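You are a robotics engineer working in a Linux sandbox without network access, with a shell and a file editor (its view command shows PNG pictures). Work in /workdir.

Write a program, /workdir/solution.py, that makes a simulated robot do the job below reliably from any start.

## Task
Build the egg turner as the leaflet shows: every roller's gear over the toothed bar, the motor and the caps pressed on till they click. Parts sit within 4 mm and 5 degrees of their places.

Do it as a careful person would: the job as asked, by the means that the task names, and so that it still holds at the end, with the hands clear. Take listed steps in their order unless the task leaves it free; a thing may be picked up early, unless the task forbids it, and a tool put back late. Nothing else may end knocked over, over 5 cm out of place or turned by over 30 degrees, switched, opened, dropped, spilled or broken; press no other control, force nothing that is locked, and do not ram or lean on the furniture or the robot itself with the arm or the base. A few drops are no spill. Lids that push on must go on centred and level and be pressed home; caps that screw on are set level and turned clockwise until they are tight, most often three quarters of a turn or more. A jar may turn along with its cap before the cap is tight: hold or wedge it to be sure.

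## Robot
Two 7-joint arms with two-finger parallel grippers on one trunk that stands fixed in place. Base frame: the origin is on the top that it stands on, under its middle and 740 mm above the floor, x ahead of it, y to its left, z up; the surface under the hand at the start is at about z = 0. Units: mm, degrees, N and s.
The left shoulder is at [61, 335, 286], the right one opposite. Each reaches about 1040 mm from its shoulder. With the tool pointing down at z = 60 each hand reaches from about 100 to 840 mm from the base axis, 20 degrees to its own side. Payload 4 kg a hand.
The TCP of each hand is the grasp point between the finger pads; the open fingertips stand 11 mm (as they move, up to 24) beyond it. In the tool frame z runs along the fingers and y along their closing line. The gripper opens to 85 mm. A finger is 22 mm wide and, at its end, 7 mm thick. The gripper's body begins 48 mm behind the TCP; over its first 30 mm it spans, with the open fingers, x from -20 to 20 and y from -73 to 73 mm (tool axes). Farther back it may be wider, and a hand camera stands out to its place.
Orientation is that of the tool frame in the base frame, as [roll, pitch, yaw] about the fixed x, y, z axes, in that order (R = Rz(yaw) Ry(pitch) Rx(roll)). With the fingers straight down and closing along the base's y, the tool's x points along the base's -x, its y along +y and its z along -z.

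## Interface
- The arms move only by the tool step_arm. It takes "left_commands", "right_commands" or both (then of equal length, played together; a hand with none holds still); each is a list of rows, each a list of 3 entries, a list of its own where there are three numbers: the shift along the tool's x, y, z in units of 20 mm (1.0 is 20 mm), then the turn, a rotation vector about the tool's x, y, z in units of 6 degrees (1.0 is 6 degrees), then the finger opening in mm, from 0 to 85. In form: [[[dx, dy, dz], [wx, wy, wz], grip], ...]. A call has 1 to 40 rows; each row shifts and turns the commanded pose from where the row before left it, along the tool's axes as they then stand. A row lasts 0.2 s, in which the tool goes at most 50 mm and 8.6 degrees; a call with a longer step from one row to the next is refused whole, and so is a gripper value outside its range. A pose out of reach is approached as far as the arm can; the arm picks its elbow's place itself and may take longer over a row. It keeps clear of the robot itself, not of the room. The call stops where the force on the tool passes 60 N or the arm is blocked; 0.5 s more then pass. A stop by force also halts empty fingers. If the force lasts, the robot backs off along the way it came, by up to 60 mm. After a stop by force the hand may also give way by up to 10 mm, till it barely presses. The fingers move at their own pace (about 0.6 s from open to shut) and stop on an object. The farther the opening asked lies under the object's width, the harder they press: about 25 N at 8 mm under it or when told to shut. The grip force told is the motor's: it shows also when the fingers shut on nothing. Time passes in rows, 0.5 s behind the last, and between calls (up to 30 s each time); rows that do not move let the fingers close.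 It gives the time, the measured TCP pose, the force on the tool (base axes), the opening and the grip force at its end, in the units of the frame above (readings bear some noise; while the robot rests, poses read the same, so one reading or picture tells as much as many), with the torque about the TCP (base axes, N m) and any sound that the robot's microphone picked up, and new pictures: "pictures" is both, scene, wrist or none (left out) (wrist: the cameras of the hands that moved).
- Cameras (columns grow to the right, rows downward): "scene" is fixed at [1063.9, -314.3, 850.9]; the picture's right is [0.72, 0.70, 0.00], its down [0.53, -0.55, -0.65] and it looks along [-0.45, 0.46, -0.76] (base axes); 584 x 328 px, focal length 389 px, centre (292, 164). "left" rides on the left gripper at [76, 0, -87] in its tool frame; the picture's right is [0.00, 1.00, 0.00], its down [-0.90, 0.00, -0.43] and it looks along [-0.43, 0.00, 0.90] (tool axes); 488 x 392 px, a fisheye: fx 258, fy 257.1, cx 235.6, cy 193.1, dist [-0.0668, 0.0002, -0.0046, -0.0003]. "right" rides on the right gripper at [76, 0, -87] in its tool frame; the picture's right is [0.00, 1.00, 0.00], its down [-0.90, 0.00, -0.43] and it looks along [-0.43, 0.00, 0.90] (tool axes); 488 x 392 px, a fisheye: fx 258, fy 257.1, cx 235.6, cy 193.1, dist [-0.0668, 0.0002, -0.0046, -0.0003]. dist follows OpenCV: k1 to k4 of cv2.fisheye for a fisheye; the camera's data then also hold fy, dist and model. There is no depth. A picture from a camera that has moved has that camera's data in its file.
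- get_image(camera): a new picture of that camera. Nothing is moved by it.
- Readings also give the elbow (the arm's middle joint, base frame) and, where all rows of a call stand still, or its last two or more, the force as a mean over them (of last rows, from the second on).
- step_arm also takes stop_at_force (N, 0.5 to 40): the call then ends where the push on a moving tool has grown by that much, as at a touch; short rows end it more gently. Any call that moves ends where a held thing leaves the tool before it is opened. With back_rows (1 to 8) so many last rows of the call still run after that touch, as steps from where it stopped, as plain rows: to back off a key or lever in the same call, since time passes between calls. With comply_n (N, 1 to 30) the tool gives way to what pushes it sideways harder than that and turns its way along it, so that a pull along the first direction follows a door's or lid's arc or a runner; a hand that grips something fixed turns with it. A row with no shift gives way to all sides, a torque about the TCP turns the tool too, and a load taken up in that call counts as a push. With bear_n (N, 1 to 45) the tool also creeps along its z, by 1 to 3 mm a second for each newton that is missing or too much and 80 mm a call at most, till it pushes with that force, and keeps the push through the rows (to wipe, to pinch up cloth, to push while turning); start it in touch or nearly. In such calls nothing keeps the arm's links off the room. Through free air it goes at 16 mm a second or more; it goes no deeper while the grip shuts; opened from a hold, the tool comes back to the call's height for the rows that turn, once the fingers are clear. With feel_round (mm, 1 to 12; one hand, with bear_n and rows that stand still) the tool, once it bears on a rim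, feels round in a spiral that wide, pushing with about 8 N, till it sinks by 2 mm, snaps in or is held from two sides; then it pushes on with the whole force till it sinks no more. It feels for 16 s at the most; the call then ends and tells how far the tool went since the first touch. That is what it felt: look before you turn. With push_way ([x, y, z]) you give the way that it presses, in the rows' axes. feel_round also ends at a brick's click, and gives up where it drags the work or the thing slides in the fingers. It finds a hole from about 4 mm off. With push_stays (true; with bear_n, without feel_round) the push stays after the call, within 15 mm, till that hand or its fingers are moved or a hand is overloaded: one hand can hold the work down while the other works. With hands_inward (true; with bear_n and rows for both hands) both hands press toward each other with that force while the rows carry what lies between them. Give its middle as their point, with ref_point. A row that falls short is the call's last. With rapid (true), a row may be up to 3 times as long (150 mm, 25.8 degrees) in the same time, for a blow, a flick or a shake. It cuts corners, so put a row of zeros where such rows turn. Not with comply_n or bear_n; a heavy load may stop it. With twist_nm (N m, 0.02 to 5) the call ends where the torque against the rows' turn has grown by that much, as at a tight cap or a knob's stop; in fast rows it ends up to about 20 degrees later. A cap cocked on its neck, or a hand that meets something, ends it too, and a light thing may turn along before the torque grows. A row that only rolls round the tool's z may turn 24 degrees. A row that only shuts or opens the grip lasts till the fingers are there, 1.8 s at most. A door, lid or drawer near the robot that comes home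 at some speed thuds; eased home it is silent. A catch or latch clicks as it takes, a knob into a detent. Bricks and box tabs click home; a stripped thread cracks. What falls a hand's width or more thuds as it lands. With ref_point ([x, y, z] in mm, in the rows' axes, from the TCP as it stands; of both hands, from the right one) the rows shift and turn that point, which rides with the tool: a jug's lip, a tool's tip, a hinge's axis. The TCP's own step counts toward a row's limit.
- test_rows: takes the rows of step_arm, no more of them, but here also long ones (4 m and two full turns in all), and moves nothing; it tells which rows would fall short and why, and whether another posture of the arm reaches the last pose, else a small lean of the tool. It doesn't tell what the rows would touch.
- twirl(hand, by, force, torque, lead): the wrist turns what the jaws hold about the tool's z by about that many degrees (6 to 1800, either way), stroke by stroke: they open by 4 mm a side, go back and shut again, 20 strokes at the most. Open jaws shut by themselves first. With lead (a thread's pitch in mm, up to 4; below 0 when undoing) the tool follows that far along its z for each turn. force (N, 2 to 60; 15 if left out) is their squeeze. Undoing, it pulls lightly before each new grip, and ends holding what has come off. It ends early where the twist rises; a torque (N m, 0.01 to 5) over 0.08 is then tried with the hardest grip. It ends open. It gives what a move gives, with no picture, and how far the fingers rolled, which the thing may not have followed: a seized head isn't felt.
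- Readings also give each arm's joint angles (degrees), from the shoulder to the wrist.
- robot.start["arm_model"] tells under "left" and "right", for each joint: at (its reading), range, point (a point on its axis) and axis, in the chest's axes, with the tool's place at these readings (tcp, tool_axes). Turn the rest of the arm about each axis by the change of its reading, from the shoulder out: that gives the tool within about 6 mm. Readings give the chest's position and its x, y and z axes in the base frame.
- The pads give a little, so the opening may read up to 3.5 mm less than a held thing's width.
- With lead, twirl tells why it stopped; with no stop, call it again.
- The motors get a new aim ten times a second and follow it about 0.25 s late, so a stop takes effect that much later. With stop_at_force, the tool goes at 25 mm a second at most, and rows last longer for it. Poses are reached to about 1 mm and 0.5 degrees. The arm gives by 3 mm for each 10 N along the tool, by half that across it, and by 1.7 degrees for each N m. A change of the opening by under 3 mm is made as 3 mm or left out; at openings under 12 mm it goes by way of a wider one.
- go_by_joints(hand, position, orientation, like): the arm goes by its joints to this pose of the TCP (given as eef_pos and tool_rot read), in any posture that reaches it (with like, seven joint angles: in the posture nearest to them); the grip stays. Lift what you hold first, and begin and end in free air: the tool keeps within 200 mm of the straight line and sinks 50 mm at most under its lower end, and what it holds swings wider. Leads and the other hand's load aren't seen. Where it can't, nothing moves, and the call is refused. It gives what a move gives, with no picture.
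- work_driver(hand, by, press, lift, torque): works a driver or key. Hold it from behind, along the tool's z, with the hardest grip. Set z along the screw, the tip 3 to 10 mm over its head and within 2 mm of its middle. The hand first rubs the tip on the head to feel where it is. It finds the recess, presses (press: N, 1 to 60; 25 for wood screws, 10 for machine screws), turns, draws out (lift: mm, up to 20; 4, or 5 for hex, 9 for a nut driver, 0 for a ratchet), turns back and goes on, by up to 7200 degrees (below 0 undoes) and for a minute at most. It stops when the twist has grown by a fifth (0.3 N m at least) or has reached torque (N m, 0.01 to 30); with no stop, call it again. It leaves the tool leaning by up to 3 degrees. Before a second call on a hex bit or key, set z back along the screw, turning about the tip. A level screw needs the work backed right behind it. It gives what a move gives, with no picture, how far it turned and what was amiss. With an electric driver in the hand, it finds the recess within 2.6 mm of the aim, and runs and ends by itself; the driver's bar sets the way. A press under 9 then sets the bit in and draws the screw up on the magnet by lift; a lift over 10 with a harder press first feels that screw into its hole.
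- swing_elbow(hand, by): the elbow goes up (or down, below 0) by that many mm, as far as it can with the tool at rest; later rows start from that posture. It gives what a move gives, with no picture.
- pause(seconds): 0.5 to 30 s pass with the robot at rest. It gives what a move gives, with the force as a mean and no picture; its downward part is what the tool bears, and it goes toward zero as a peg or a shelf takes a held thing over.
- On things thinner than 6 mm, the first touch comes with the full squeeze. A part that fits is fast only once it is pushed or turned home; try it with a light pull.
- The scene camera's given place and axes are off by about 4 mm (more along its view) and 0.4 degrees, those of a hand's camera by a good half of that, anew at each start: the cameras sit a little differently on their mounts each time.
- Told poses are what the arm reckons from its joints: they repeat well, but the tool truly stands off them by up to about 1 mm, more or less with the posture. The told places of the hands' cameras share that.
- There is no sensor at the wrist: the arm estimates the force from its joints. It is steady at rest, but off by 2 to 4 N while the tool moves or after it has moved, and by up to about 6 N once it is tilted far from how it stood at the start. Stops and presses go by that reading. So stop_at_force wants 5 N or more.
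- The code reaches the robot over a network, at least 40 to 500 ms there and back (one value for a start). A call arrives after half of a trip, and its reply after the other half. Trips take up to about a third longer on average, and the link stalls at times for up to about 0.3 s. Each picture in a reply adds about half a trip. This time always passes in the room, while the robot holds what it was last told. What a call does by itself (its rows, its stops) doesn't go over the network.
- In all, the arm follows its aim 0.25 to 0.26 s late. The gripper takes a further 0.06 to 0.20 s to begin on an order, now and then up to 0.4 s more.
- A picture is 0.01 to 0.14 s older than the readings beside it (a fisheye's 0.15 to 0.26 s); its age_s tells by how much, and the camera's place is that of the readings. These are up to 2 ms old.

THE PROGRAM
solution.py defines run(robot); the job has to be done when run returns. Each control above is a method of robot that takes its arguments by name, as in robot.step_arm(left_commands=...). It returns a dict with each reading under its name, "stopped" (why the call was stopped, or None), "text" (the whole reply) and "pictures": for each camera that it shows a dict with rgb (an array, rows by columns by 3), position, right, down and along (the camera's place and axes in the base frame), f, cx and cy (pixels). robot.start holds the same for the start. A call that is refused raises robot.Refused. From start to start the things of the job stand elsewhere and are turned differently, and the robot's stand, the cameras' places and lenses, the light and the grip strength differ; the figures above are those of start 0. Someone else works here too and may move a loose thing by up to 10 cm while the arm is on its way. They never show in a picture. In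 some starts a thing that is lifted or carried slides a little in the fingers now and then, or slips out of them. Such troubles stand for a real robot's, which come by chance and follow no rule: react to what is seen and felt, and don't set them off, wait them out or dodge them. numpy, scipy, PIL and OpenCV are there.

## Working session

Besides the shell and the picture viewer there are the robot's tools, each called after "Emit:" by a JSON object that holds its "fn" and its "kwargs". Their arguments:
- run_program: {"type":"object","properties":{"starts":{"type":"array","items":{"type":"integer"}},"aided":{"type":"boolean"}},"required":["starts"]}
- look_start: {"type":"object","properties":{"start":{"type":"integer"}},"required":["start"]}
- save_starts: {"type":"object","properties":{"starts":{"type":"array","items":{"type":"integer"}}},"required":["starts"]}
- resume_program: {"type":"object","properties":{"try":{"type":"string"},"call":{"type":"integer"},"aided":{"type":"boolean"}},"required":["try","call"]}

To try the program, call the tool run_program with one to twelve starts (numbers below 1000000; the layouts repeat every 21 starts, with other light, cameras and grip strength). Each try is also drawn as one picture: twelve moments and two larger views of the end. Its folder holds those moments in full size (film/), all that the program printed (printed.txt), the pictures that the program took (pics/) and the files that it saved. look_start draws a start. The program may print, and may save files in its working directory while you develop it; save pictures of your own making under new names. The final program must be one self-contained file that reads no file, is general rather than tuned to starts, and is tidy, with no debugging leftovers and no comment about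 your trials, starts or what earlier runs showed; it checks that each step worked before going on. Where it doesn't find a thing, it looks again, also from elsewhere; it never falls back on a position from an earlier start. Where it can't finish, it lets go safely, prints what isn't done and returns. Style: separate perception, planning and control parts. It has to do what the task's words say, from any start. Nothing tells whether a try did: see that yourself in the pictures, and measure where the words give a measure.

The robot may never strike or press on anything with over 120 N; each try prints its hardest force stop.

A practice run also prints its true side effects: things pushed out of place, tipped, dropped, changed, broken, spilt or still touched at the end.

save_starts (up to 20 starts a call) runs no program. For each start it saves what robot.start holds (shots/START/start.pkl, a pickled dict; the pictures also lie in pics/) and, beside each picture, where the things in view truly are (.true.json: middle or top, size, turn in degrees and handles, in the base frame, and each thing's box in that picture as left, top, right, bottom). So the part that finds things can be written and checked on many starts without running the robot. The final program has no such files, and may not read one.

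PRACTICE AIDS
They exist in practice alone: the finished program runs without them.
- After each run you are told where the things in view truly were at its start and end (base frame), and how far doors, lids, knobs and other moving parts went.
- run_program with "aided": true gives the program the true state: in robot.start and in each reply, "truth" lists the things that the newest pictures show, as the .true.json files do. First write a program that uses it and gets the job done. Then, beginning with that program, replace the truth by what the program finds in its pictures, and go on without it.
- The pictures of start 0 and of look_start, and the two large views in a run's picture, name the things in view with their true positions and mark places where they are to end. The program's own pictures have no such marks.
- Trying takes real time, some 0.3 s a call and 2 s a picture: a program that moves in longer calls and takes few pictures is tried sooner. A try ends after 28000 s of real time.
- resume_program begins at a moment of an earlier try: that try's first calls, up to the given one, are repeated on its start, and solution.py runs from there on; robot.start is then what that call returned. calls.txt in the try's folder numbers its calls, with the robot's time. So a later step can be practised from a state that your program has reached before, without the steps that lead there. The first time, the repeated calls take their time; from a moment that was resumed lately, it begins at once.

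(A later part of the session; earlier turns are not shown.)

View /workdir/v/a.png

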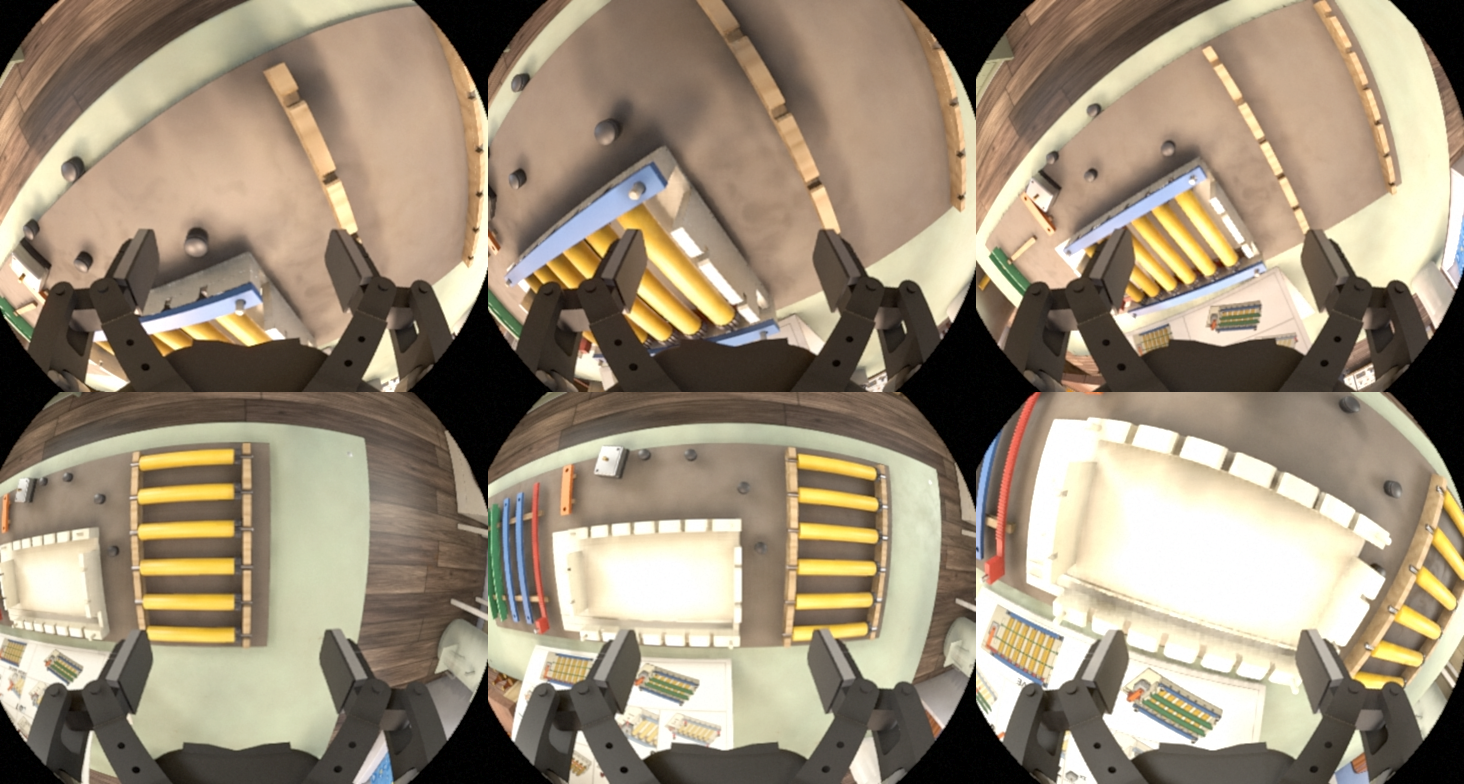

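```bash
cd /workdir; ls; cat mk.sh; wc -l src/*.py; cat src/00_head.py src/30_plan.py
```

```text
dev
mk.sh
pics
runs
shots
solution.py
src
src_bak1
src_bak2
src_bak3
start0
v
#!/bin/bash
cd /workdir
if [ "$1" = final ]; then cat src/*.py | grep -v "^ *note(" > solution.py; else cat src/*.py dev/hook.py $2 > solution.py; fi
python -m pyflakes solution.py 2>/dev/null | head; python -c "import ast;ast.parse(open('/workdir/solution.py').read())"
    87 src/00_head.py
   226 src/10_shapes.py
   231 src/20_see.py
   158 src/25_find.py
   345 src/28_world.py
   442 src/30_plan.py
   144 src/40_control.py
   458 src/50_job.py
  2091 total
"""Build the egg turner of the leaflet with two arms and their hand cameras.

Parts of the program: the kit's shapes, perception (finding and fitting those shapes in
pictures), planning (grasps, free places, routes), control (the arms) and the job itself.
Lengths are in mm and angles in degrees. A pose is a 4 x 4 matrix in the base frame.
"""
import contextlib
import dataclasses
import functools
import itertools

import cv2
import numpy as np
from scipy.ndimage import map_coordinates, maximum_filter1d
from scipy.spatial import ConvexHull
from scipy.spatial.transform import Rotation


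# ======================================================================================
# Poses
# ======================================================================================

def pose_of(axes, place):
    pose = np.eye(4)
    pose[:3, :3], pose[:3, 3] = axes, place
    return pose


def shift(x=0.0, y=0.0, z=0.0):
    return pose_of(np.eye(3), (x, y, z))


def turn(axis, angle):
    return pose_of(Rotation.from_euler(axis, angle, degrees=True).as_matrix(), (0, 0, 0))


def flat(x, y, z, yaw=0.0):
    return shift(x, y, z) @ turn("z", yaw)


def nudge(six):
    """The pose made of a shift and a rotation vector."""
    return pose_of(Rotation.from_rotvec(np.radians(six[3:6])).as_matrix(), six[:3])


def six_of(pose):
    return np.r_[pose[:3, 3], np.degrees(Rotation.from_matrix(pose[:3, :3]).as_rotvec())]


def inverse(pose):
    return pose_of(pose[:3, :3].T, -pose[:3, :3].T @ pose[:3, 3])


def apply(pose, points):
    return np.asarray(points, float) @ pose[:3, :3].T + pose[:3, 3]


def on_side(pose):
    return abs(pose[2, 1]) > 0.72


def yaw_of(pose):
    """The heading of a pose's x axis, read off its y axis where that is level enough, so a lean doesn't matter."""
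    if on_side(pose):
        return float(np.degrees(np.arctan2(pose[1, 0], pose[0, 0])))
    upright = 1.0 if pose[2, 2] > 0 else -1.0
    return float(np.degrees(np.arctan2(-upright * pose[0, 1], upright * pose[1, 1])))


def tilt_of(pose):
    return float(np.degrees(np.arccos(np.clip(pose[2, 2], -1, 1))))


def wrap(angle, period=360.0):
    return (angle + period / 2) % period - period / 2


def apart(a, b):
    """The level distance between two poses."""
    return float(np.hypot(*(a[:2, 3] - b[:2, 3])))


def hand_pose(place, yaw, lean=0.0):
    """Fingers down, the camera's side toward yaw; a lean swings the fingers toward that side."""
    return flat(*place, yaw) @ turn("x", 180) @ turn("y", lean)


# ======================================================================================
# Planning
# ======================================================================================

SHOULDERS = {"left": np.array([61.0, 335.0, 286.0]), "right": np.array([61.0, -335.0, 286.0])}
WRIST_TO_TCP, REACH, WRIST_TURN = 309.5, 714.0, 140.0
CLEAR_HEIGHT = 140.0            # of the TCP, at which a held part passes over everything
CAMERA_PLACE = np.array([76.0, 0.0, -87.0])
STEEPEST_LEAN = 51.0
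MEETING_PLACE = (590.0, 0.0, 140.0)     # where a part goes from hand to hand

# The leaflet's steps in their order: each part with its seats in the frame.
SEATS = {
    BAR: [flat(MOTOR_X - BAR_PIN_X, BAR_Y, FLOOR)],
    ROLLER: [flat(x, 0, 22.55, 90) for x in NOTCHES[::-1]],
    KEEPER: [flat(0, y, WALL_TOP + 4) for y in (82, -82)],
    CAP: [flat(x, y, WALL_TOP + 8 + 7.5) for x, y in PINS[::-1]],
    MOTOR: [flat(MOTOR_X, 0, FLOOR)],
    DRIVE_ARM: [flat(MOTOR_X, BAR_Y / 2, FLOOR + MOTOR_TOP + 4.6, 90)],
    DIVIDER: [flat(0, y, 50.4) for y in SLOTS[::-1]],
}
# How high over its seat a part is still free of it, and how far it is shifted along its length for another try.
ENTRY = {BAR: 10, ROLLER: 28, KEEPER: 22, CAP: 14, MOTOR: 12, DRIVE_ARM: 18, DIVIDER: 23}
STEP = {BAR: 0.8, ROLLER: 1.6, KEEPER: 0.8, CAP: 0.8, MOTOR: 0.8, DRIVE_ARM: 0.8, DIVIDER: 1.0}
ROLLER_OVERHANG = 0.7           # by how much a held roller's round end stands out farther than it looks


def open_seats(world, kind):
    """The seats that may be filled next. The drive arm's follows the pin of the bar."""
    seats = [seat for seat in SEATS[kind] if all(apart(seat, thing.seat) > 10 for thing in world.in_frame(kind))]
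    if kind is DRIVE_ARM and seats:
        aside = apply(world.in_frame(BAR)[0].pose, (BAR_PIN_X, 0, 0))[0] - MOTOR_X
        return [shift(x=aside / 2) @ seats[0] @ turn("z", -np.degrees(aside / BAR_Y))]
    return seats if kind is CAP else seats[:1]


@dataclasses.dataclass
class Grasp:
    hold: np.ndarray            # the hand's pose in the part's coordinates
    width: float                # of the part between the pads
    opening: float              # of the fingers as they come down over it
    cost: float = 0.0
    final: bool = True          # whether the part can be put into its seat from this grasp


@dataclasses.dataclass
class Move:
    """Take a thing with one hand and bring it to a seat, to a free place or to the other hand."""
    side: str
    thing: Thing
    grasp: Grasp
    goal: np.ndarray            # in the frame's coordinates for a seat, else in the base frame
    seat: np.ndarray = None
    onward: "Move" = None       # the other hand's move, which takes the thing over at the goal


def nearer_side(pose):
    return min(SHOULDERS, key=lambda side: np.linalg.norm(pose[:3, 3] - SHOULDERS[side]))


def bearing(side, pose):
    x, y = (pose[:3, 3] - SHOULDERS[side])[:2]
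    return float(np.degrees(np.arctan2(y, x)))


def wrist_of(pose):
    return apply(pose, (0, 0, -WRIST_TO_TCP))


def raised(pose, height=CLEAR_HEIGHT):
    return shift(z=max(0.0, height - pose[2, 3])) @ pose


def stretch(side, pose):
    return float(np.linalg.norm(wrist_of(raised(pose)) - SHOULDERS[side]))


def reaches(side, pose, margin=0.0):
    """Whether an arm gets to a pose, with its wrist clear of the leaflet behind the board."""
    x, _, z = wrist_of(pose)
    return (stretch(side, pose) <= REACH + margin and x + margin > 330 + max(0.0, 330 - z)
            and abs(wrap(yaw_of(pose) - bearing(side, pose))) <= WRIST_TURN + margin
            and 180 - tilt_of(pose) <= STEEPEST_LEAN + margin)


def pulled_in(side, pose):
    """The pose moved toward the shoulder till the arm reaches it."""
    while stretch(side, pose) > REACH:
        way = (SHOULDERS[side] - wrist_of(pose))[:2]
        pose = shift(*(5 * way / np.linalg.norm(way))) @ pose
    return pose


def camera_pose(place, yaw, lean=0.0):
    """The hand's pose that puts its camera at a place."""
    pose = hand_pose((0, 0, 0), yaw, lean)
    return shift(*(np.asarray(place, float) - apply(pose, CAMERA_PLACE))) @ pose


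def look_pose(side, target, yaw, height, slant=15.0, aside=0.0):
    """A pose from which the camera, that high over the target and that far to its left, looks back at it."""
    def candidate(turned, lean):
        place = target[:2] + height * np.tan(np.radians(slant)) * heading(turned) + aside * heading(turned + 90)
        return camera_pose(np.r_[place, target[2] + height], turned, lean)

    outward = bearing(side, shift(*target))
    pose = candidate(outward + np.clip(wrap(yaw - outward), -WRIST_TURN + 15, WRIST_TURN - 15), 0)
    if stretch(side, pose) < REACH + 30:
        return pulled_in(side, pose)
    for lean in (0, 10, 20):
        pose = candidate(outward, lean)
        if reaches(side, pose):
            break
    return pulled_in(side, pose)


def route(side, start, goal, via=()):
    """Poses from start to goal, over some (x, y) places, that turn the wrist the way it can go."""
    yaws = [bearing(side, p) + wrap(yaw_of(p) - bearing(side, p)) for p in (start, goal)]
    tilts = [six_of(inverse(hand_pose(p[:3, 3], yaw)) @ p) for p, yaw in zip((start, goal), yaws)]
    turning = abs(yaws[1] - yaws[0]) + np.linalg.norm(tilts[1] - tilts[0])
    places = np.array([start[:2, 3], *via, goal[:2, 3]])
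    marks = np.r_[0, np.cumsum(np.linalg.norm(np.diff(places, axis=0), axis=1))]
    count = int(np.ceil(max(turning / 7.5, np.hypot(marks[-1], goal[2, 3] - start[2, 3]) / 36, 1)))
    poses = []
    for share in np.arange(1, count + 1) / count:
        def mix(a, b):
            return a + (b - a) * share
        pose = hand_pose((0, 0, mix(start[2, 3], goal[2, 3])), mix(*yaws)) @ nudge(mix(*tilts))
        detour = [np.interp(share * marks[-1], marks, c) for c in places.T] - mix(places[0], places[-1])
        poses.append(shift(*((mix(wrist_of(start), wrist_of(goal)) - wrist_of(pose))[:2] + detour)) @ pose)
    return poses


def low_route(world, side, start, goal, hanging):
    """Poses that carry a small part round the frame and no higher than need be, so that a fall does little harm.

    hanging is how far the part reaches down under the TCP.
    """
    def cost(poses):
        local = apply(inverse(world.frame), [pose[:3, 3] for pose in poses])
        over_frame = (np.abs(local[:, :2]) < (142, 100)).all(1).sum()
        return len(poses) + 5 * over_frame + 100 * sum(not reaches(side, pose, margin=8) for pose in poses)

    corners = apply(world.frame, [(x, y, 0) for x in (-168, 168) for y in (-128, 98)])[:, :2]
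    vias = [via for count in (0, 1, 2) for via in itertools.permutations(corners, count)]
    poses = [start, start] + min((route(side, start, goal, via) for via in vias), key=cost)
    points = np.vstack([apply(pose, shape.skin) for shape, pose in world.scene()])
    loose = max([world.level + 18] + [apply(t.pose, t.kind.shape.corners)[:, 2].max() for t in world.loose])
    tops = [points[np.linalg.norm(points[:, :2] - p[:2, 3], axis=1) < 55, 2].max(initial=loose) for p in poses]
    heights = maximum_filter1d(tops, 3) + 12 + hanging
    return [shift(z=height - pose[2, 3]) @ pose for pose, height in zip(poses, heights)] + [goal]


def hold_at(point, flip, lean, depth, width, roll=0.0):
    """The hand's pose that has a point depth behind the fingertips, in the middle between the pads."""
    return (turn("z", flip) @ shift(*point) @ turn("x", 180 + roll) @ turn("y", lean)
            @ shift(z=depth - fingertip(width)))


def lying(thing):
    return 45 < tilt_of(thing.pose) < 135


def grasps(thing):
    """The ways to take a thing. The camera's side of the hand is toward the near end of a strip."""
    kind, found = thing.kind, []

    def add(width, opening, flips, places, leans, depth, final=True, rolls=(0,), base=np.eye(4), cost=0.0):
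        for flip, (rank, (x, z)), lean, roll in itertools.product(flips, enumerate(places), leans, rolls):
            hold = base @ hold_at((x, 0, z), flip, lean, depth - 11 * np.sin(np.radians(abs(lean))), width, roll)
            total = cost + rank + (abs(lean) + abs(roll)) / 8
            found.extend([Grasp(hold, width, opening, total, final), Grasp(hold, width, width + 5, total + 4, final)])

    both, leans = (0, 180), (0, 10, -10, 20, -20)
    if kind.topples and lying(thing):
        quarter = np.copysign(90, thing.pose[2, 1])
        length, thickness, width = np.ptp(kind.body, axis=0)
        along = min(45, length / 2 - 14)
        for depth in (thickness / 2 + 3, thickness / 2 - 0.7):
            add(width, width + 12, both, [(along, 0), (-along, 0)], leans, depth, final=False,
                base=shift(*kind.middle) @ turn("x", -quarter), cost=-depth)
        for way in (1, -1) if kind is BAR else ():
            add(24, 34, [way * quarter], [(0, 0)], (25 * way, 35 * way, 45 * way), 4, final=False,
                base=shift(126.5, 0, 14) @ turn("x", -quarter))
    elif kind is BAR:
        add(11, 26, [180], [(-126.5, 20)], leans, 8)
        add(11, 26, [0], [(126.5, 20)], leans, 8, final=False)
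    elif kind is ROLLER:
        add(22, 32, both, [(-7, 0), (20, 0), (-25, 0)], (0,), 5.5, rolls=(0, 10, -10))
        add(22, 32, both, [(-7, 0), (20, 0), (-25, 0)], leans[1:], 6.5, rolls=(0, 10, -10))
    elif kind is KEEPER:
        add(16, 28, both, [(36, 0)], leans[:3], 3)
        add(16, 24, both, [(0, 0), (50, 0)], leans, 3, final=False)
    elif kind is DRIVE_ARM:
        add(18, 28, both, [(-22, 0)], leans[:3], 3)
        add(18, 26, both, [(0, 0), (22, 0)], leans, 3, final=False)
    elif kind is DIVIDER:
        add(4, 20, both, [(30, 8), (55, 8)], leans, 7)
    elif kind is MOTOR:
        level = inverse(thing.pose) @ flat(*apply(thing.pose, (0, 0, 22)), yaw_of(thing.pose)) @ shift(z=-22)
        add(50, 62, both, [(0, 22), (0, 26)], leans, 7)
        for base in (np.eye(4), level):
            add(50, 62, both, [(0, 22), (0, 26)], leans + (30, -30), 7, final=False, base=base)
            add(40, 52, (90, 270), [(0, 22), (0, 26)], leans + (30, -30), 7, final=False, base=base)
    elif lying(thing):
        add(16.5, 28, both, [(0, 0), (3, 0), (-3, 0), (5.5, 0), (-5.5, 0)], leans + (25, -25, 45, -45), 6.6,
            final=False, rolls=(0, 15, -15), base=turn("y", -90))
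        add(15, 25, (90, 270), [(0, 0), (4, 0), (-4, 0), (0, 4), (0, 8.3)], leans + (30, 45), 6.6, final=False,
            base=turn("y", -90), cost=3)
    else:
        upright = tilt_of(thing.pose) < 90
        add(17, 28, range(0, 360, 15), [(0, 0), (4, 0), (-4, 0), (0, 3)], (0, 10, 20) + (() if upright else (-25,)),
            5, final=upright, base=np.eye(4) if upright else turn("y", 180))
    free = [grasp for grasp in found if abs(grasp.hold[0, 3] - thing.covered) > 44
            and all(np.linalg.norm(six_of(inverse(hand) @ thing.pose @ grasp.hold)) > 7 for hand in thing.tried)]
    return sorted(free, key=lambda grasp: grasp.cost)


def hand_room(hand, grasp, obstacles):
    """The room that the fingers have round a part, both open and shut on it."""
    points = np.vstack([gripper_shape(int(opening)).skin for opening in (grasp.width, grasp.opening)])
    points = apply(hand, points)
    return clearance(points[points[:, 2] < 100], obstacles)


def seat_variants(kind, seat):
    turns = range(0, 360, 15) if kind is CAP else (0, 180) if kind.reversible else (0,)
    return [seat @ turn("z", angle) for angle in turns]


def carried(kind, hold):
    """The hold as it counts for setting down: a roller may turn about its own axle."""
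    if kind is not ROLLER:
        return hold
    return turn("x", -np.degrees(np.arctan2(hold[2, 1] * np.sign(hold[1, 1]), abs(hold[1, 1])))) @ hold


def seat_under(world, thing, seats):
    """The seat that a loose part already lies in, if there is one."""
    for seat in seats:
        variants = seat_variants(thing.kind, seat)
        if min(offset(thing.kind, thing.pose, world.frame @ variant) for variant in variants) < 0.75 * thing.kind.play:
            return seat
    return None


def gripped(kind, grasp, before):
    """A part's pose in the hand once the pads have squared it, from its pose there before they shut."""
    planned = inverse(grasp.hold)
    slid = shift(before[0, 3] - planned[0, 3], 0, before[2, 3] - planned[2, 3]) @ planned
    return inverse(carried(kind, inverse(slid)))


def seat_cost(world, side, kind, variant, hold):
    """What speaks against filling a seat this way round; None where the hand can't."""
    in_frame = variant @ carried(kind, hold)
    hand = world.frame @ in_frame
    if not reaches(side, hand) or (kind is DRIVE_ARM and in_frame[1, 3] < BAR_Y / 2):
        return None
    if kind is CAP:
        return abs(wrap(yaw_of(in_frame) + 90)) / 30
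    return abs(wrap(yaw_of(hand) - bearing(side, hand))) / 100


def way_in(kind, goal, hold, steps):
    """A held part's poses in the frame on its way into a seat, shifted by some steps toward the camera's side.

    The bar comes down clear of the rear wall, and leans on that wall, its free end first, to find its channel.
    A divider dips its far end between the end walls and leans on the one there, so the near end clears the other.
    """
    facing = flat(*apply(goal, (0, 0, kind.shape.low[2])), yaw_of(goal @ inverse(hold)))

    def pose(x, z, pitch=0.0):
        return facing @ shift(x + steps * STEP[kind], 0, z) @ turn("y", -pitch) @ inverse(facing) @ goal

    entry = ENTRY[kind]
    if kind is BAR:
        leaning = flat(MOTOR_X, BAR_Y + 0.5, 0, -0.35) @ shift(-MOTOR_X, -BAR_Y)
        return [shift(y=-2.5) @ pose(0, entry + 2), leaning @ pose(0, entry), leaning @ pose(0, 0)]
    if kind is DIVIDER:
        return [pose(2.5, entry + 2, 2.5), pose(2.5, 8, 2.5), pose(-1.2, 8, 2.5), pose(-1.2, 0)]
    return [pose(-ROLLER_OVERHANG * (kind is ROLLER), z) for z in (entry + 2, entry, 0)]


def plan_seating(world, thing, seats, sides, least_room=0.0):
    """The best move that takes a thing straight to one of the seats, with its cost; or None."""
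    obstacles, options = world.obstacles(thing), []
    for grasp, (side, side_cost) in itertools.product(grasps(thing), sides.items()):
        hand = thing.pose @ grasp.hold
        if grasp.final and reaches(side, hand):
            cost = grasp.cost + side_cost + abs(wrap(yaw_of(hand) - bearing(side, hand))) / 100
            options.append((cost, side, grasp))
    best = None
    for cost, side, grasp in sorted(options, key=lambda option: option[0]):
        if best and cost >= best[0]:
            break
        ends = [(extra + 2 * rank, seat, variant) for rank, seat in enumerate(seats)
                for variant in seat_variants(thing.kind, seat)
                for extra in [seat_cost(world, side, thing.kind, variant, grasp.hold)] if extra is not None]
        room = hand_room(thing.pose @ grasp.hold, grasp, obstacles) if ends else -np.inf
        if room > least_room:
            extra, seat, variant = min(ends, key=lambda end: end[0])
            cost += extra + max(0.0, 2 - room) * 2
            if not best or cost < best[0]:
                best = cost, Move(side, thing, grasp, variant, seat)
    return best


def free_spots(world, thing, attitudes):
    """Places with room around them, each in every attitude: the strips' rack, then the roomiest on the board."""
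    scene, places = world.scene(thing), []
    for x, y in itertools.product(range(-120, 121, 30), range(-400, 401, 20)):
        place = apply(world.board, (x, y, 0))
        ring = np.array([np.r_[place[:2] + r * heading(a), world.level + 5]
                         for r in (0, 20, 40) for a in range(0, 360, 45)])
        room = clearance(ring, scene)
        if room > 2:
            places.append((np.hypot(x + 20, (y + 30) / 3) / 20 - room, np.r_[place[:2], world.level]))
    places = [place for _, place in sorted(places, key=lambda item: item[0])[:40]]
    rack = [np.r_[apply(world.board, (0, y, 0))[:2], world.level + 10] for y in range(200, 321, 15)]
    across = [a for a in attitudes if abs(a[0, 0]) > 0.99 and thing.kind.shape.high[0] > 100]
    return [*itertools.product(rack, across), *itertools.product(places, attitudes)]


def set_down_pose(thing, grasp, place, attitude):
    """The part's pose when it, or else a fingertip, has just come down to a place."""
    corners = np.vstack([thing.kind.shape.corners, apply(grasp.hold, gripper_shape(int(grasp.width)).corners)])
    heights = apply(attitude, corners)[:, 2]
    own = heights[:len(thing.kind.shape.corners)].min()
    lowest = min(own, heights.min() - 0.5)
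    return shift(*place) @ shift(z=-lowest) @ attitude if own - lowest < 3.5 else None


def has_room(side, thing, grasp, goal, obstacles):
    """Whether a hand can set a thing down at a goal without touching anything else."""
    hand = goal @ carried(thing.kind, grasp.hold)
    return (reaches(side, hand) and hand_room(shift(z=3) @ hand, grasp, obstacles) > 2
            and clearance(apply(shift(z=5) @ goal, thing.kind.shape.skin), obstacles) > 4)


def takes(world, thing, sides, least_room, suits=lambda grasp: True):
    """The dozen best pairs of a hand and a suitable grasp with which a thing can be taken where it lies."""
    obstacles = world.obstacles(thing)
    pairs = sorted(itertools.product(sides, grasps(thing)), key=lambda pair: sides[pair[0]] + pair[1].cost)
    good = ((side, grasp) for side, grasp in pairs if reaches(side, thing.pose @ grasp.hold) and suits(grasp)
            and hand_room(thing.pose @ grasp.hold, grasp, obstacles) > least_room)
    return list(itertools.islice(good, 12))


@contextlib.contextmanager
def supposing(thing, pose):
    was, thing.pose = thing.pose, pose
    try:
        yield
    finally:
        thing.pose = was


def all_round(thing, attitude):
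    """An attitude at every heading, those that turn the thing least first."""
    attitudes = [turn("z", yaw) @ attitude for yaw in range(-180, 180, 30)]
    return sorted(attitudes, key=lambda a: -np.trace(a[:3, :3].T @ thing.pose[:3, :3]))


def plan_setting_down(world, thing, sides, attitude, least_room, useful=lambda: True):
    """A move that sets a thing down on a free place in an attitude, if it is of use there."""
    def suits(grasp):
        return (180 - tilt_of(attitude @ grasp.hold) <= STEEPEST_LEAN
                and set_down_pose(thing, grasp, (0, 0, 0), attitude) is not None)

    obstacles, verdicts, ways = world.obstacles(thing), {}, takes(world, thing, sides, least_room, suits)
    spots = free_spots(world, thing, all_round(thing, attitude)) if ways else []
    for (side, grasp), (number, spot) in itertools.product(ways, enumerate(spots)):
        goal = set_down_pose(thing, grasp, *spot)
        if has_room(side, thing, grasp, goal, obstacles):
            if number not in verdicts:
                with supposing(thing, goal):
                    verdicts[number] = useful()
            if verdicts[number]:
                return Move(side, thing, grasp, goal)
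    return None


def plan_handing_over(world, thing, seats, sides, least_room):
    """A move for a strip on its side: one hand turns it half way up, and the other takes it from there."""
    @functools.cache
    def onward(taker, yaw, covered):
        return plan_move(world, Thing(thing.kind, meeting(yaw), covered=covered), seats, {taker: 0.0})

    def meeting(yaw):
        return flat(*MEETING_PLACE, yaw) @ turn("x", np.copysign(44, thing.pose[2, 1]))

    yaws = (0, 180, 25, -25, 155, -155, 45, -45, 135, -135)
    for (side, grasp), yaw in itertools.product(takes(world, thing, sides, least_room), yaws):
        hand = meeting(yaw) @ grasp.hold
        from_own_side = hand[1, 2] * SHOULDERS[side][1] < 0
        if from_own_side and reaches(side, hand):
            move = onward("right" if side == "left" else "left", yaw, round(grasp.hold[0, 3]))
            if move:
                return Move(side, thing, grasp, meeting(yaw), onward=dataclasses.replace(move, thing=thing))
    return None


def plan_putting_aside(world, move, hold):
    """Where to set down a part that is held badly; failing a free place, where it was taken."""
    thing, obstacles = move.thing, world.obstacles()
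    grasp = dataclasses.replace(move.grasp, hold=inverse(hold))
    for spot in free_spots(world, thing, all_round(thing, np.eye(4))) if move.onward is None else ():
        goal = set_down_pose(thing, grasp, *spot)
        if goal is not None and has_room(move.side, thing, grasp, goal, obstacles):
            return goal
    return thing.pose


def plan_move(world, thing, seats, sides):
    """The next move for a thing: to a seat, or else one that brings it nearer to that; or None.

    A cap or the bar that has toppled is tipped by most of a quarter turn; its weight does the rest.
    """
    def direct(hands, least_room):
        if thing.kind is CAP and tilt_of(thing.pose) > 45:
            return plan_setting_down(world, thing, hands, turn("y", 17 if lying(thing) else 107), least_room)
        if thing.kind is BAR and lying(thing):
            return plan_setting_down(world, thing, hands, turn("x", roll / 6), least_room, useful)
        if thing.kind.topples and lying(thing):
            return plan_handing_over(world, thing, seats, hands, least_room)
        seating = plan_seating(world, thing, seats, hands, least_room)
        return seating and seating[1]

    def useful():
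        return direct(dict.fromkeys(SHOULDERS, 0.0), 0.3) is not None

    roll = np.copysign(90, thing.pose[2, 1]) * lying(thing)
    attitude = turn("y", 90 * round(tilt_of(thing.pose) / 90)) if thing.kind is CAP else turn("x", roll)
    for least_room in (0.3, -2.5):
        move = direct(sides, least_room) or plan_setting_down(world, thing, sides, attitude, least_room, useful)
        if move:
            return move
    return None
```

```bash
cd /workdir; cat src/50_job.py
```

```text
# ======================================================================================
# The job
# ======================================================================================

SURVEY = {"right": (-200, 40), "left": (480, 260)}      # where along y each hand looks over the table
VANTAGES = ((610, 0, 380), (660, -90, 300), (560, 90, 300))     # x, shift along y and height, in turn
KIT = ((BAR, 1), (ROLLER, 6), (KEEPER, 2), (DIVIDER, 2), (DRIVE_ARM, 1), (MOTOR, 1), (CAP, 4))
# How high a part may seem to have stopped and still be let go: it is on its pins or in its slots by then.
LEEWAY = {BAR: 4, ROLLER: 6.5, KEEPER: 8, CAP: 4, MOTOR: 4, DRIVE_ARM: 7, DIVIDER: 7.5}
# Each try to seat a part: by how many steps it is shifted toward the camera's side, and how firmly it is put down.
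TRIES = ((0, 6), (-1, 10), (1, 10))
TROUBLES_PER_STEP, MOVES_PER_STEP = 12, 40


class Job:
    """Works through the leaflet's steps with one arm at a time, while the other waits aside."""

    def __init__(self, robot):
        self.arms = {side: Arm(robot, side) for side in SHOULDERS}
        self.world, self.active = World(), self.arms["right"]
        self.vantages = itertools.cycle(VANTAGES)
        self.task = None                # the move under way, once its part is in the hand
        self.taken = self.hold = None   # that part's pose in the hand: as it was gripped, and as last seen
        self.slid = False               # whether it has slid there
        self.misses = 0                 # how often it has failed to go into its seat

    @property
    def held(self):
        return self.task and self.task.thing

    # ---- Arms -------------------------------------------------------------------------

    def use(self, side):
        """Give one arm the work space, after the other has left it."""
        arm = self.arms[side]
        if self.active is not arm:
            self.active.travel(self.active.park_pose)
        self.active = arm
        if abs(arm.joints[2]) > 70 and self.held is None:
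            arm.unwind()
        return arm

    def sides(self):
        """What it costs to use each arm."""
        return {side: 0.0 if arm is self.active else 1.5 for side, arm in self.arms.items()}

    # ---- Looking ----------------------------------------------------------------------

    def look_over(self, side, vantage):
        """One hand's views of its half of the table."""
        arm, (x, along, height) = self.use(side), vantage
        return [arm.look(pulled_in(side, camera_pose((x, y + along, height), 0, 12)), grip=85) for y in SURVEY[side]]

    def get_ready(self):
        """Bring both arms into a plain posture, and find the cameras' seats and the kit."""
        for arm in self.arms.values():
            arm.unwind()
        vantage, views = next(self.vantages), []
        for side in SURVEY:
            own = self.look_over(side, vantage)
            self.calibrate(views + own)
            for view in own:
                view.mount = self.active.mount
            views += own
        self.take_stock(views)
        return True

    def calibrate(self, views):
        """Find how the camera sits on the active hand, from close views of the frame."""
        arm, frame = self.active, find_base(views, self.world, FRAME)
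        if frame is None:
            raise Trouble("the frame isn't in sight")
        middle = frame[:3, 3] + (0, 0, 120)
        poses = [hand_pose(middle, yaw) for yaw in (-60, 20, 100)] + [camera_pose(middle + (-100, 0, 130), 0, 35)]
        close = [arm.look(pulled_in(arm.side, pose)) for pose in poses]
        mount, frame = fit_mount(close, frame)
        if not all(convincing(fit_outline([view], FRAME, frame, np.full(6, 0.3), (), (2,))) for view in close):
            raise Trouble("the views of the frame don't agree")
        arm.mount, self.world.frame = mount, frame

    def take_stock(self, views):
        """Find the frame, the board and all loose parts anew."""
        world = self.world
        world.loose = []
        for kind in (FRAME, BOARD):
            pose = find_base(views, world, kind)
            if pose is None:
                raise Trouble(f"the {kind.name} isn't in sight")
            setattr(world, kind.name, pose)
        for kind, count in KIT:
            count -= len(world.in_frame(kind))
            if count:
                world.loose += [Thing(kind, fit.pose) for fit in search(views, world, kind, count, world.area())]

    def survey(self):
        """Look over the whole table again, each time from other places."""
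        vantage, sides = next(self.vantages), self.sides()
        self.take_stock([view for side in sorted(sides, key=sides.get) for view in self.look_over(side, vantage)])

    def examine(self, thing, side, yaw):
        """Look closely at a loose part, and follow it if it has been moved."""
        arm, small = self.use(side), thing.kind in (CAP, MOTOR)
        for _ in range(3):
            target = thing.pose[:3, 3]
            stations = ((150, 30, 25), (160, 0, -25)) if small else ((230, 20, 55), (210, 15, -55))
            views = [arm.look(look_pose(side, target, yaw, *station), grip=85) for station in stations]
            fit = refind(views, self.world, thing)
            if fit is None:
                views.append(arm.look(look_pose(side, target, bearing(side, thing.pose), 300, 10)))
                fit = refind(views, self.world, thing)
            if fit is None:
                break
            thing.pose = fit.pose
            if np.linalg.norm(fit.pose[:3, 3] - target) < 25:
                return views
        self.world.loose.remove(thing)
        raise Trouble(f"a {thing.kind.name} isn't where it was")

    def watch_frame(self, views):
        """Bring the frame's pose up to date. Where close views leave a doubt, one from high up decides."""
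        arm, world = self.active, self.world
        fit = track_frame(views, world, [(self.held.kind.shape, arm.pose @ self.hold)] if self.task else [])
        if not certain(fit):
            note("frame in doubt", fit)
            back, above = arm.pose, camera_pose(world.frame[:3, 3] + (50, 0, 340), 0, 5)
            pose = find_base([arm.look(pulled_in(arm.side, above))], world, FRAME)
            if pose is None:
                raise Trouble("the frame isn't in sight")
            if offset(FRAME, pose, fit.pose) > 4:
                world.frame = pose
                raise Trouble("the frame isn't where it was")
            arm.travel(back)
        world.frame = fit.pose

    def watch_held(self, view):
        """Bring the held part's pose in the hand up to date."""
        fit, slid = fit_held(view, self.held.kind, self.taken, self.world.scene())
        note("held", fit, "SLID" * slid, six_of(inverse(self.taken) @ fit.pose))
        if fit.support < 0.4:
            raise Trouble(f"the {self.held.kind.name} isn't in the hand as it was")
        self.hold = fit.pose
        if slid:
            self.taken, self.slid = fit.pose, True

    def side_views(self, target):
        """Look at a point of the frame from over the frame's middle and from straight above."""
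        arm, yaw = self.active, yaw_of(self.active.pose)
        inward = np.sign(target[:2] @ heading(yaw - yaw_of(self.world.frame) - 90) + 1e-6)
        views = [arm.look(look_pose(arm.side, apply(self.world.frame, target), yaw, 200, 20, aside * inward), grip=85)
                 for aside in (110, -15)]
        self.watch_frame(views)
        return views

    def check(self, thing):
        """Look whether a part sits in its seat; if it doesn't, it counts as loose again."""
        world = self.world
        fit = fit_seated(self.side_views(thing.pose[:3, 3]), world, thing)
        note("check " + thing.kind.name, fit, *end_shifts(thing.kind, fit.pose, world.frame @ thing.seat))
        if fit.score < 0.75 or not sits(world, thing, fit):
            world.unfit(thing, fit.pose)
            raise Trouble(f"a {thing.kind.name} doesn't sit in its place")
        thing.pose = slid_along(world, thing, fit)

    def review(self, *kinds):
        """Look whether all parts of some kinds still sit in their seats."""
        world, views = self.world, self.side_views(np.array([30.0, 0.0, 80.0]))
        for thing in [thing for kind in kinds for thing in world.in_frame(kind)]:
            fit = fit_seated(views, world, thing)
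            note("review " + thing.kind.name, fit, *end_shifts(thing.kind, fit.pose, world.frame @ thing.seat))
            if not sits(world, thing, fit):
                self.check(thing)

    # ---- Handling ---------------------------------------------------------------------

    def choose(self, things, seats):
        """Choose the next of some loose parts and look at it. One that has been handled comes first."""
        plans = [plan for thing in things for plan in [plan_seating(self.world, thing, seats, self.sides())] if plan]
        if plans and not things[-1].disturbed:
            move = min(plans, key=lambda plan: plan[0])[1]
        else:
            move = plan_move(self.world, things[-1], seats, self.sides())
        if move:
            return move.thing, self.examine(move.thing, move.side, yaw_of(move.thing.pose @ move.grasp.hold))
        side = nearer_side(things[-1].pose)
        return things[-1], self.examine(things[-1], side, bearing(side, things[-1].pose))

    def plan(self, thing, seats, views):
        """Plan a part's move; the hand that is to make it takes its own look first."""
        side = self.active.side
        move = plan_move(self.world, thing, seats, self.sides())
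        if move and move.side != side:
            views = self.examine(thing, move.side, yaw_of(thing.pose @ move.grasp.hold))
            move = plan_move(self.world, thing, seats, {move.side: 0.0, side: 50.0})
        if move is None:
            self.world.loose.remove(thing)
            raise Trouble(f"there is no way to take the {thing.kind.name}")
        return move, views

    def grip(self, arm, hand, grasp, name):
        """Bring an arm's open fingers round a part and shut them. Tells the hand's pose as they began to shut."""
        if arm.feel(hand) > 2.5:
            raise Trouble(f"the fingers met something over the {name}")
        before = arm.pose
        arm.move(grip=0, still=1)
        if not grasp.width - 4.5 < arm.opening < grasp.width + 3:
            arm.move(grip=max(grasp.opening, arm.opening + 6), still=1)
            raise Trouble(f"the fingers didn't shut on the {name}")
        return before

    def pick(self, move, views):
        """Look once more from just over the part, take it and lift it."""
        arm, thing, grasp = self.use(move.side), move.thing, move.grasp
        top = apply(thing.pose, thing.kind.shape.corners)[:, 2].max()
        hand = thing.pose @ grasp.hold
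        rise = top + 8 - apply(hand, gripper_shape(int(grasp.opening)).corners)[:, 2].min()
        view = arm.look(shift(z=rise) @ hand, grip=grasp.opening)
        pose = confirm(views, view, self.world, thing)
        if pose is None:
            raise Trouble(f"the {thing.kind.name} has been moved")
        thing.pose, hand = pose, pose @ grasp.hold
        arm.move(shift(z=rise - 3) @ hand)
        thing.tried += (hand,)
        before = self.grip(arm, hand, grasp, thing.kind.name)
        self.task, self.slid, self.misses, thing.tried = move, False, 0, ()
        self.taken = self.hold = gripped(thing.kind, grasp, inverse(before) @ thing.pose)
        self.world.loose.remove(thing)
        arm.go(shift(z=20) @ arm.pose, pace=7)

    def let_go(self, opening):
        """Open a little and draw the fingers straight up."""
        arm, thing, self.task = self.active, self.held, None
        thing.pose, thing.disturbed = arm.pose @ self.hold, True
        self.world.loose.append(thing)
        arm.move(grip=opening, still=1)
        arm.move(shift(z=25) @ arm.pose, pace=8)

    def set_down(self, goal):
        arm, thing, hand = self.active, self.held, goal @ inverse(self.hold)
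        arm.travel(shift(z=20) @ hand)
        arm.feel(hand, pace=2.5)
        self.let_go(self.task.grasp.opening)
        if tilt_of(thing.pose) < 45:
            thing.pose = fallen(self.world, thing)

    def hand_over(self):
        """Hold the part out to the other hand, and let go of it once that has it."""
        giver, move, onward = self.active, self.task, self.task.onward
        taker, kind = self.arms[onward.side], move.thing.kind
        self.watch_held(giver.look(move.goal @ inverse(self.hold)))
        part, back = giver.pose @ self.hold, shift(z=-45)
        hand = part @ onward.grasp.hold
        try:
            taker.travel(hand @ back, grip=onward.grasp.opening + 6)
            before = self.grip(taker, hand, onward.grasp, kind.name)
        except Trouble:
            taker.withdraw(back)
            raise
        giver.move(grip=move.grasp.opening, still=1)
        self.active, self.task, self.slid, self.misses = taker, onward, True, 0
        self.taken = self.hold = gripped(kind, onward.grasp, inverse(before) @ part)
        giver.withdraw(back)

    def line_up(self, goal):
        """Hold the part over a place in the frame and look at both, till they agree."""
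        arm, kind = self.active, self.held.kind
        lift = shift(z=68 - apply(goal, kind.shape.corners)[:, 2].min())
        for arrived in (False, True, True):
            hand = self.world.frame @ goal @ inverse(self.hold)
            if not reaches(arm.side, hand, margin=8):
                self.misses = len(TRIES)
                raise Trouble(f"the {kind.name} can't be brought to its place as it is held")
            if kind in (CAP, MOTOR) and not arrived:
                hanging = (lift @ hand)[2, 3] - self.world.frame[2, 3] - 68
                arm.go(*low_route(self.world, arm.side, arm.pose, lift @ hand, hanging))
            view = arm.look(lift @ hand, direct=arrived or kind in (CAP, MOTOR))
            self.watch_held(view)
            self.watch_frame([view])
            if offset(kind, view.hand @ self.hold, lift @ self.world.frame @ goal) < 3:
                break

    def lower(self, goal):
        """Bring the held part down into its seat. Tells how high over that it came to rest.

        A part that has slid in the fingers is known less well, so the hand feels deeper for its seat.
        """
        arm, thing, kind = self.active, self.held, self.held.kind
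        steps, force = TRIES[thing.descents % len(TRIES)]
        self.line_up(goal)
        thing.descents += 1
        over, *way, hand = (self.world.frame @ pose @ inverse(self.hold) for pose in way_in(kind, goal, self.hold, steps))
        beyond = 5.0 if self.slid else 0.5
        arm.go(over, way[0], still=1, pace=5, stop_at_force=10)
        for pose in way[1:]:
            arm.feel(pose, 10, pace=2.5)
        gap = arm.feel(shift(z=-beyond) @ hand, force, pace=2.5) - beyond
        note("down " + kind.name, (arm.pose - hand)[:3, 3], arm.force, arm.reply["stopped"] is not None)
        return gap

    def press_home(self, thing):
        """Press a cap or the motor with the fingertips. Tells whether it has clicked or is down."""
        arm, clicks = self.active, self.active.clicks
        opening, top = (20, MOTOR_TOP) if thing.kind is MOTOR else (0, CAP.shape.high[2])
        place = apply(self.world.frame @ thing.seat, (0, 0, top + fingertip(opening)))
        hand = hand_pose(place, yaw_of(arm.pose))
        arm.go(shift(z=30) @ hand)
        arm.go(shift(z=14) @ hand, grip=opening, still=5)
        arm.feel(shift(z=-3) @ hand)
        note("touch", arm.pose[2, 3] - place[2])
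        arm.press((25, 35, 45))
        gap = arm.pose[2, 3] - place[2]
        note("pushed", gap, arm.clicks - clicks, arm.force)
        arm.move(shift(z=25) @ arm.pose, pace=8)
        return arm.clicks > clicks or abs(gap) < 1.5

    def insert(self):
        """Put the held part into its seat, and press it on if it is to click."""
        arm, move, world = self.active, self.task, self.world
        thing, clicks = move.thing, arm.clicks
        gap = self.lower(move.goal)
        if thing.kind in (CAP, MOTOR):
            if gap > 5.5:
                arm.press((10,), feel_round=3)
            if arm.clicks == clicks:
                arm.press((14, 20, 26))
            gap = (arm.pose @ self.hold - world.frame @ move.goal)[2, 3]
            note("pressed", arm.clicks - clicks, gap, arm.force)
        elif gap < LEEWAY[thing.kind]:
            fit, _ = fit_held(arm.look(), thing.kind, self.hold, world.scene())
            gap = overhang(thing.kind, arm.pose @ fit.pose, world.frame @ move.goal) if convincing(fit) else gap
            note("gap", gap, fit)
        clicked = arm.clicks > clicks and thing.kind in (CAP, MOTOR)
        if gap > LEEWAY[thing.kind] and not clicked:
            raise Trouble(f"the {thing.kind.name} didn't go down into its place")
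        self.let_go(arm.opening + (4 if thing.kind is ROLLER else 8))
        self.finish(thing, move.seat, clicked)

    def finish(self, thing, seat, clicked):
        """Count a part as fitted once it has clicked or is seen in its seat; press it if it has yet to click."""
        self.world.fit(thing, seat)
        if not clicked:
            self.check(thing)
            if thing.kind in (CAP, MOTOR) and not self.press_home(thing):
                self.world.unfit(thing, self.world.frame @ thing.pose)
                raise Trouble(f"the {thing.kind.name} didn't click")

    def centre_bar(self):
        """Find the bar's pin, and slide the bar back by its tower if the rollers have shifted it."""
        world, bar = self.world, self.world.in_frame(BAR)[0]
        tower = apply(bar.seat, (BAR_PIN_X, 0, 20))
        arm = self.use(nearer_side(world.frame @ shift(*tower)))
        fit = fit_slider(self.side_views(tower), world, bar)
        note("bar", fit, slid_along(world, bar, fit)[0, 3] - bar.seat[0, 3])
        if convincing(fit):
            bar.pose = slid_along(world, bar, fit)
        if apart(bar.pose, bar.seat) < 2.5:
            return True
        grasp = max(grasps(bar), key=lambda grasp: reaches(arm.side, world.frame @ bar.pose @ grasp.hold))
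        hand = world.frame @ bar.pose @ grasp.hold
        arm.travel(shift(z=45) @ hand, grip=grasp.width + 9)
        self.grip(arm, hand, grasp, BAR.name)
        arm.feel(shift(*(world.frame @ (bar.seat - bar.pose))[:3, 3]) @ arm.pose, pace=1)
        arm.move(grip=grasp.width + 9, still=1)
        arm.move(shift(z=45) @ arm.pose, pace=8)
        bar.pose = bar.seat
        return False

    def recover(self):
        """After a trouble: get the hand clear, and find out whether it still holds its part."""
        arm, move = self.active, self.task
        if move:
            self.misses += 1
            if arm.opening < max(move.grasp.width - 4.5, 1.5):
                self.let_go(move.grasp.opening)
                move.thing.pose = fallen(self.world, move.thing)
        arm.move(shift(z=15) @ arm.pose, pace=5)
        arm.move(raised(arm.pose))

    def retire(self):
        """Put down what is still held, and take the hand clear of the work."""
        with contextlib.suppress(Trouble):
            if self.task:
                self.set_down(plan_putting_aside(self.world, self.task, self.hold))
        with contextlib.suppress(Trouble):
            if self.task:
                self.active.feel(shift(z=-200) @ self.active.pose)
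                self.let_go(self.task.grasp.opening)
            self.active.travel(self.active.park_pose)

    # ---- Steps ------------------------------------------------------------------------

    def advance(self, kind):
        """Bring one part of a kind into a seat, or nearer to that. Tells whether all of them sit."""
        world, seats = self.world, open_seats(self.world, kind)
        if not seats:
            if kind in (ROLLER, KEEPER):
                self.review(kind)
            return True
        if self.task is None:
            if not world.spare(kind):
                self.survey()
            if not world.spare(kind):
                raise Trouble(f"no {kind.name} is in sight")
            thing, views = self.choose(world.spare(kind), seats)
            seat = seat_under(world, thing, seats)
            if seat is not None:
                self.finish(thing, seat, clicked=False)
                return False
            self.pick(*self.plan(thing, seats, views))
        if self.misses >= len(TRIES):
            self.set_down(plan_putting_aside(world, self.task, self.hold))
        elif self.task.onward:
            self.hand_over()
        elif self.task.seat is None:
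            self.set_down(self.task.goal)
        else:
            self.insert()
        return False

    def conclude(self):
        """See to the last two kinds of parts, which nothing holds down. Tells whether they sit."""
        if not (self.advance(DRIVE_ARM) and self.advance(DIVIDER)):
            return False
        self.review(DRIVE_ARM, DIVIDER)
        return True

    def persist(self, action, *arguments):
        """Repeat an action till it tells that it is done, backing off after each trouble."""
        troubles = 0
        for _ in range(MOVES_PER_STEP):
            try:
                if action(*arguments):
                    return
            except Trouble as trouble:
                print(f"Trouble: {trouble}.")
                self.recover()
                troubles += 1
                if troubles == TROUBLES_PER_STEP:
                    break
        raise Trouble("a step has failed too often")

    def run(self):
        try:
            self.persist(self.get_ready)
            for kind in (BAR, ROLLER, KEEPER, CAP, MOTOR):
                self.persist(self.advance, kind)
            self.persist(self.centre_bar)
            self.persist(self.conclude)
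            print("The egg turner is built.")
        except Trouble as trouble:
            missing = [(len(seats) - len(self.world.in_frame(kind)), kind.name) for kind, seats in SEATS.items()]
            print(f"Not done, as {trouble}. Still to be fitted:",
                  ", ".join(f"{count} x {name}" for count, name in missing if count) or "nothing")
        finally:
            self.retire()


def run(robot):
    Job(robot).run()
```

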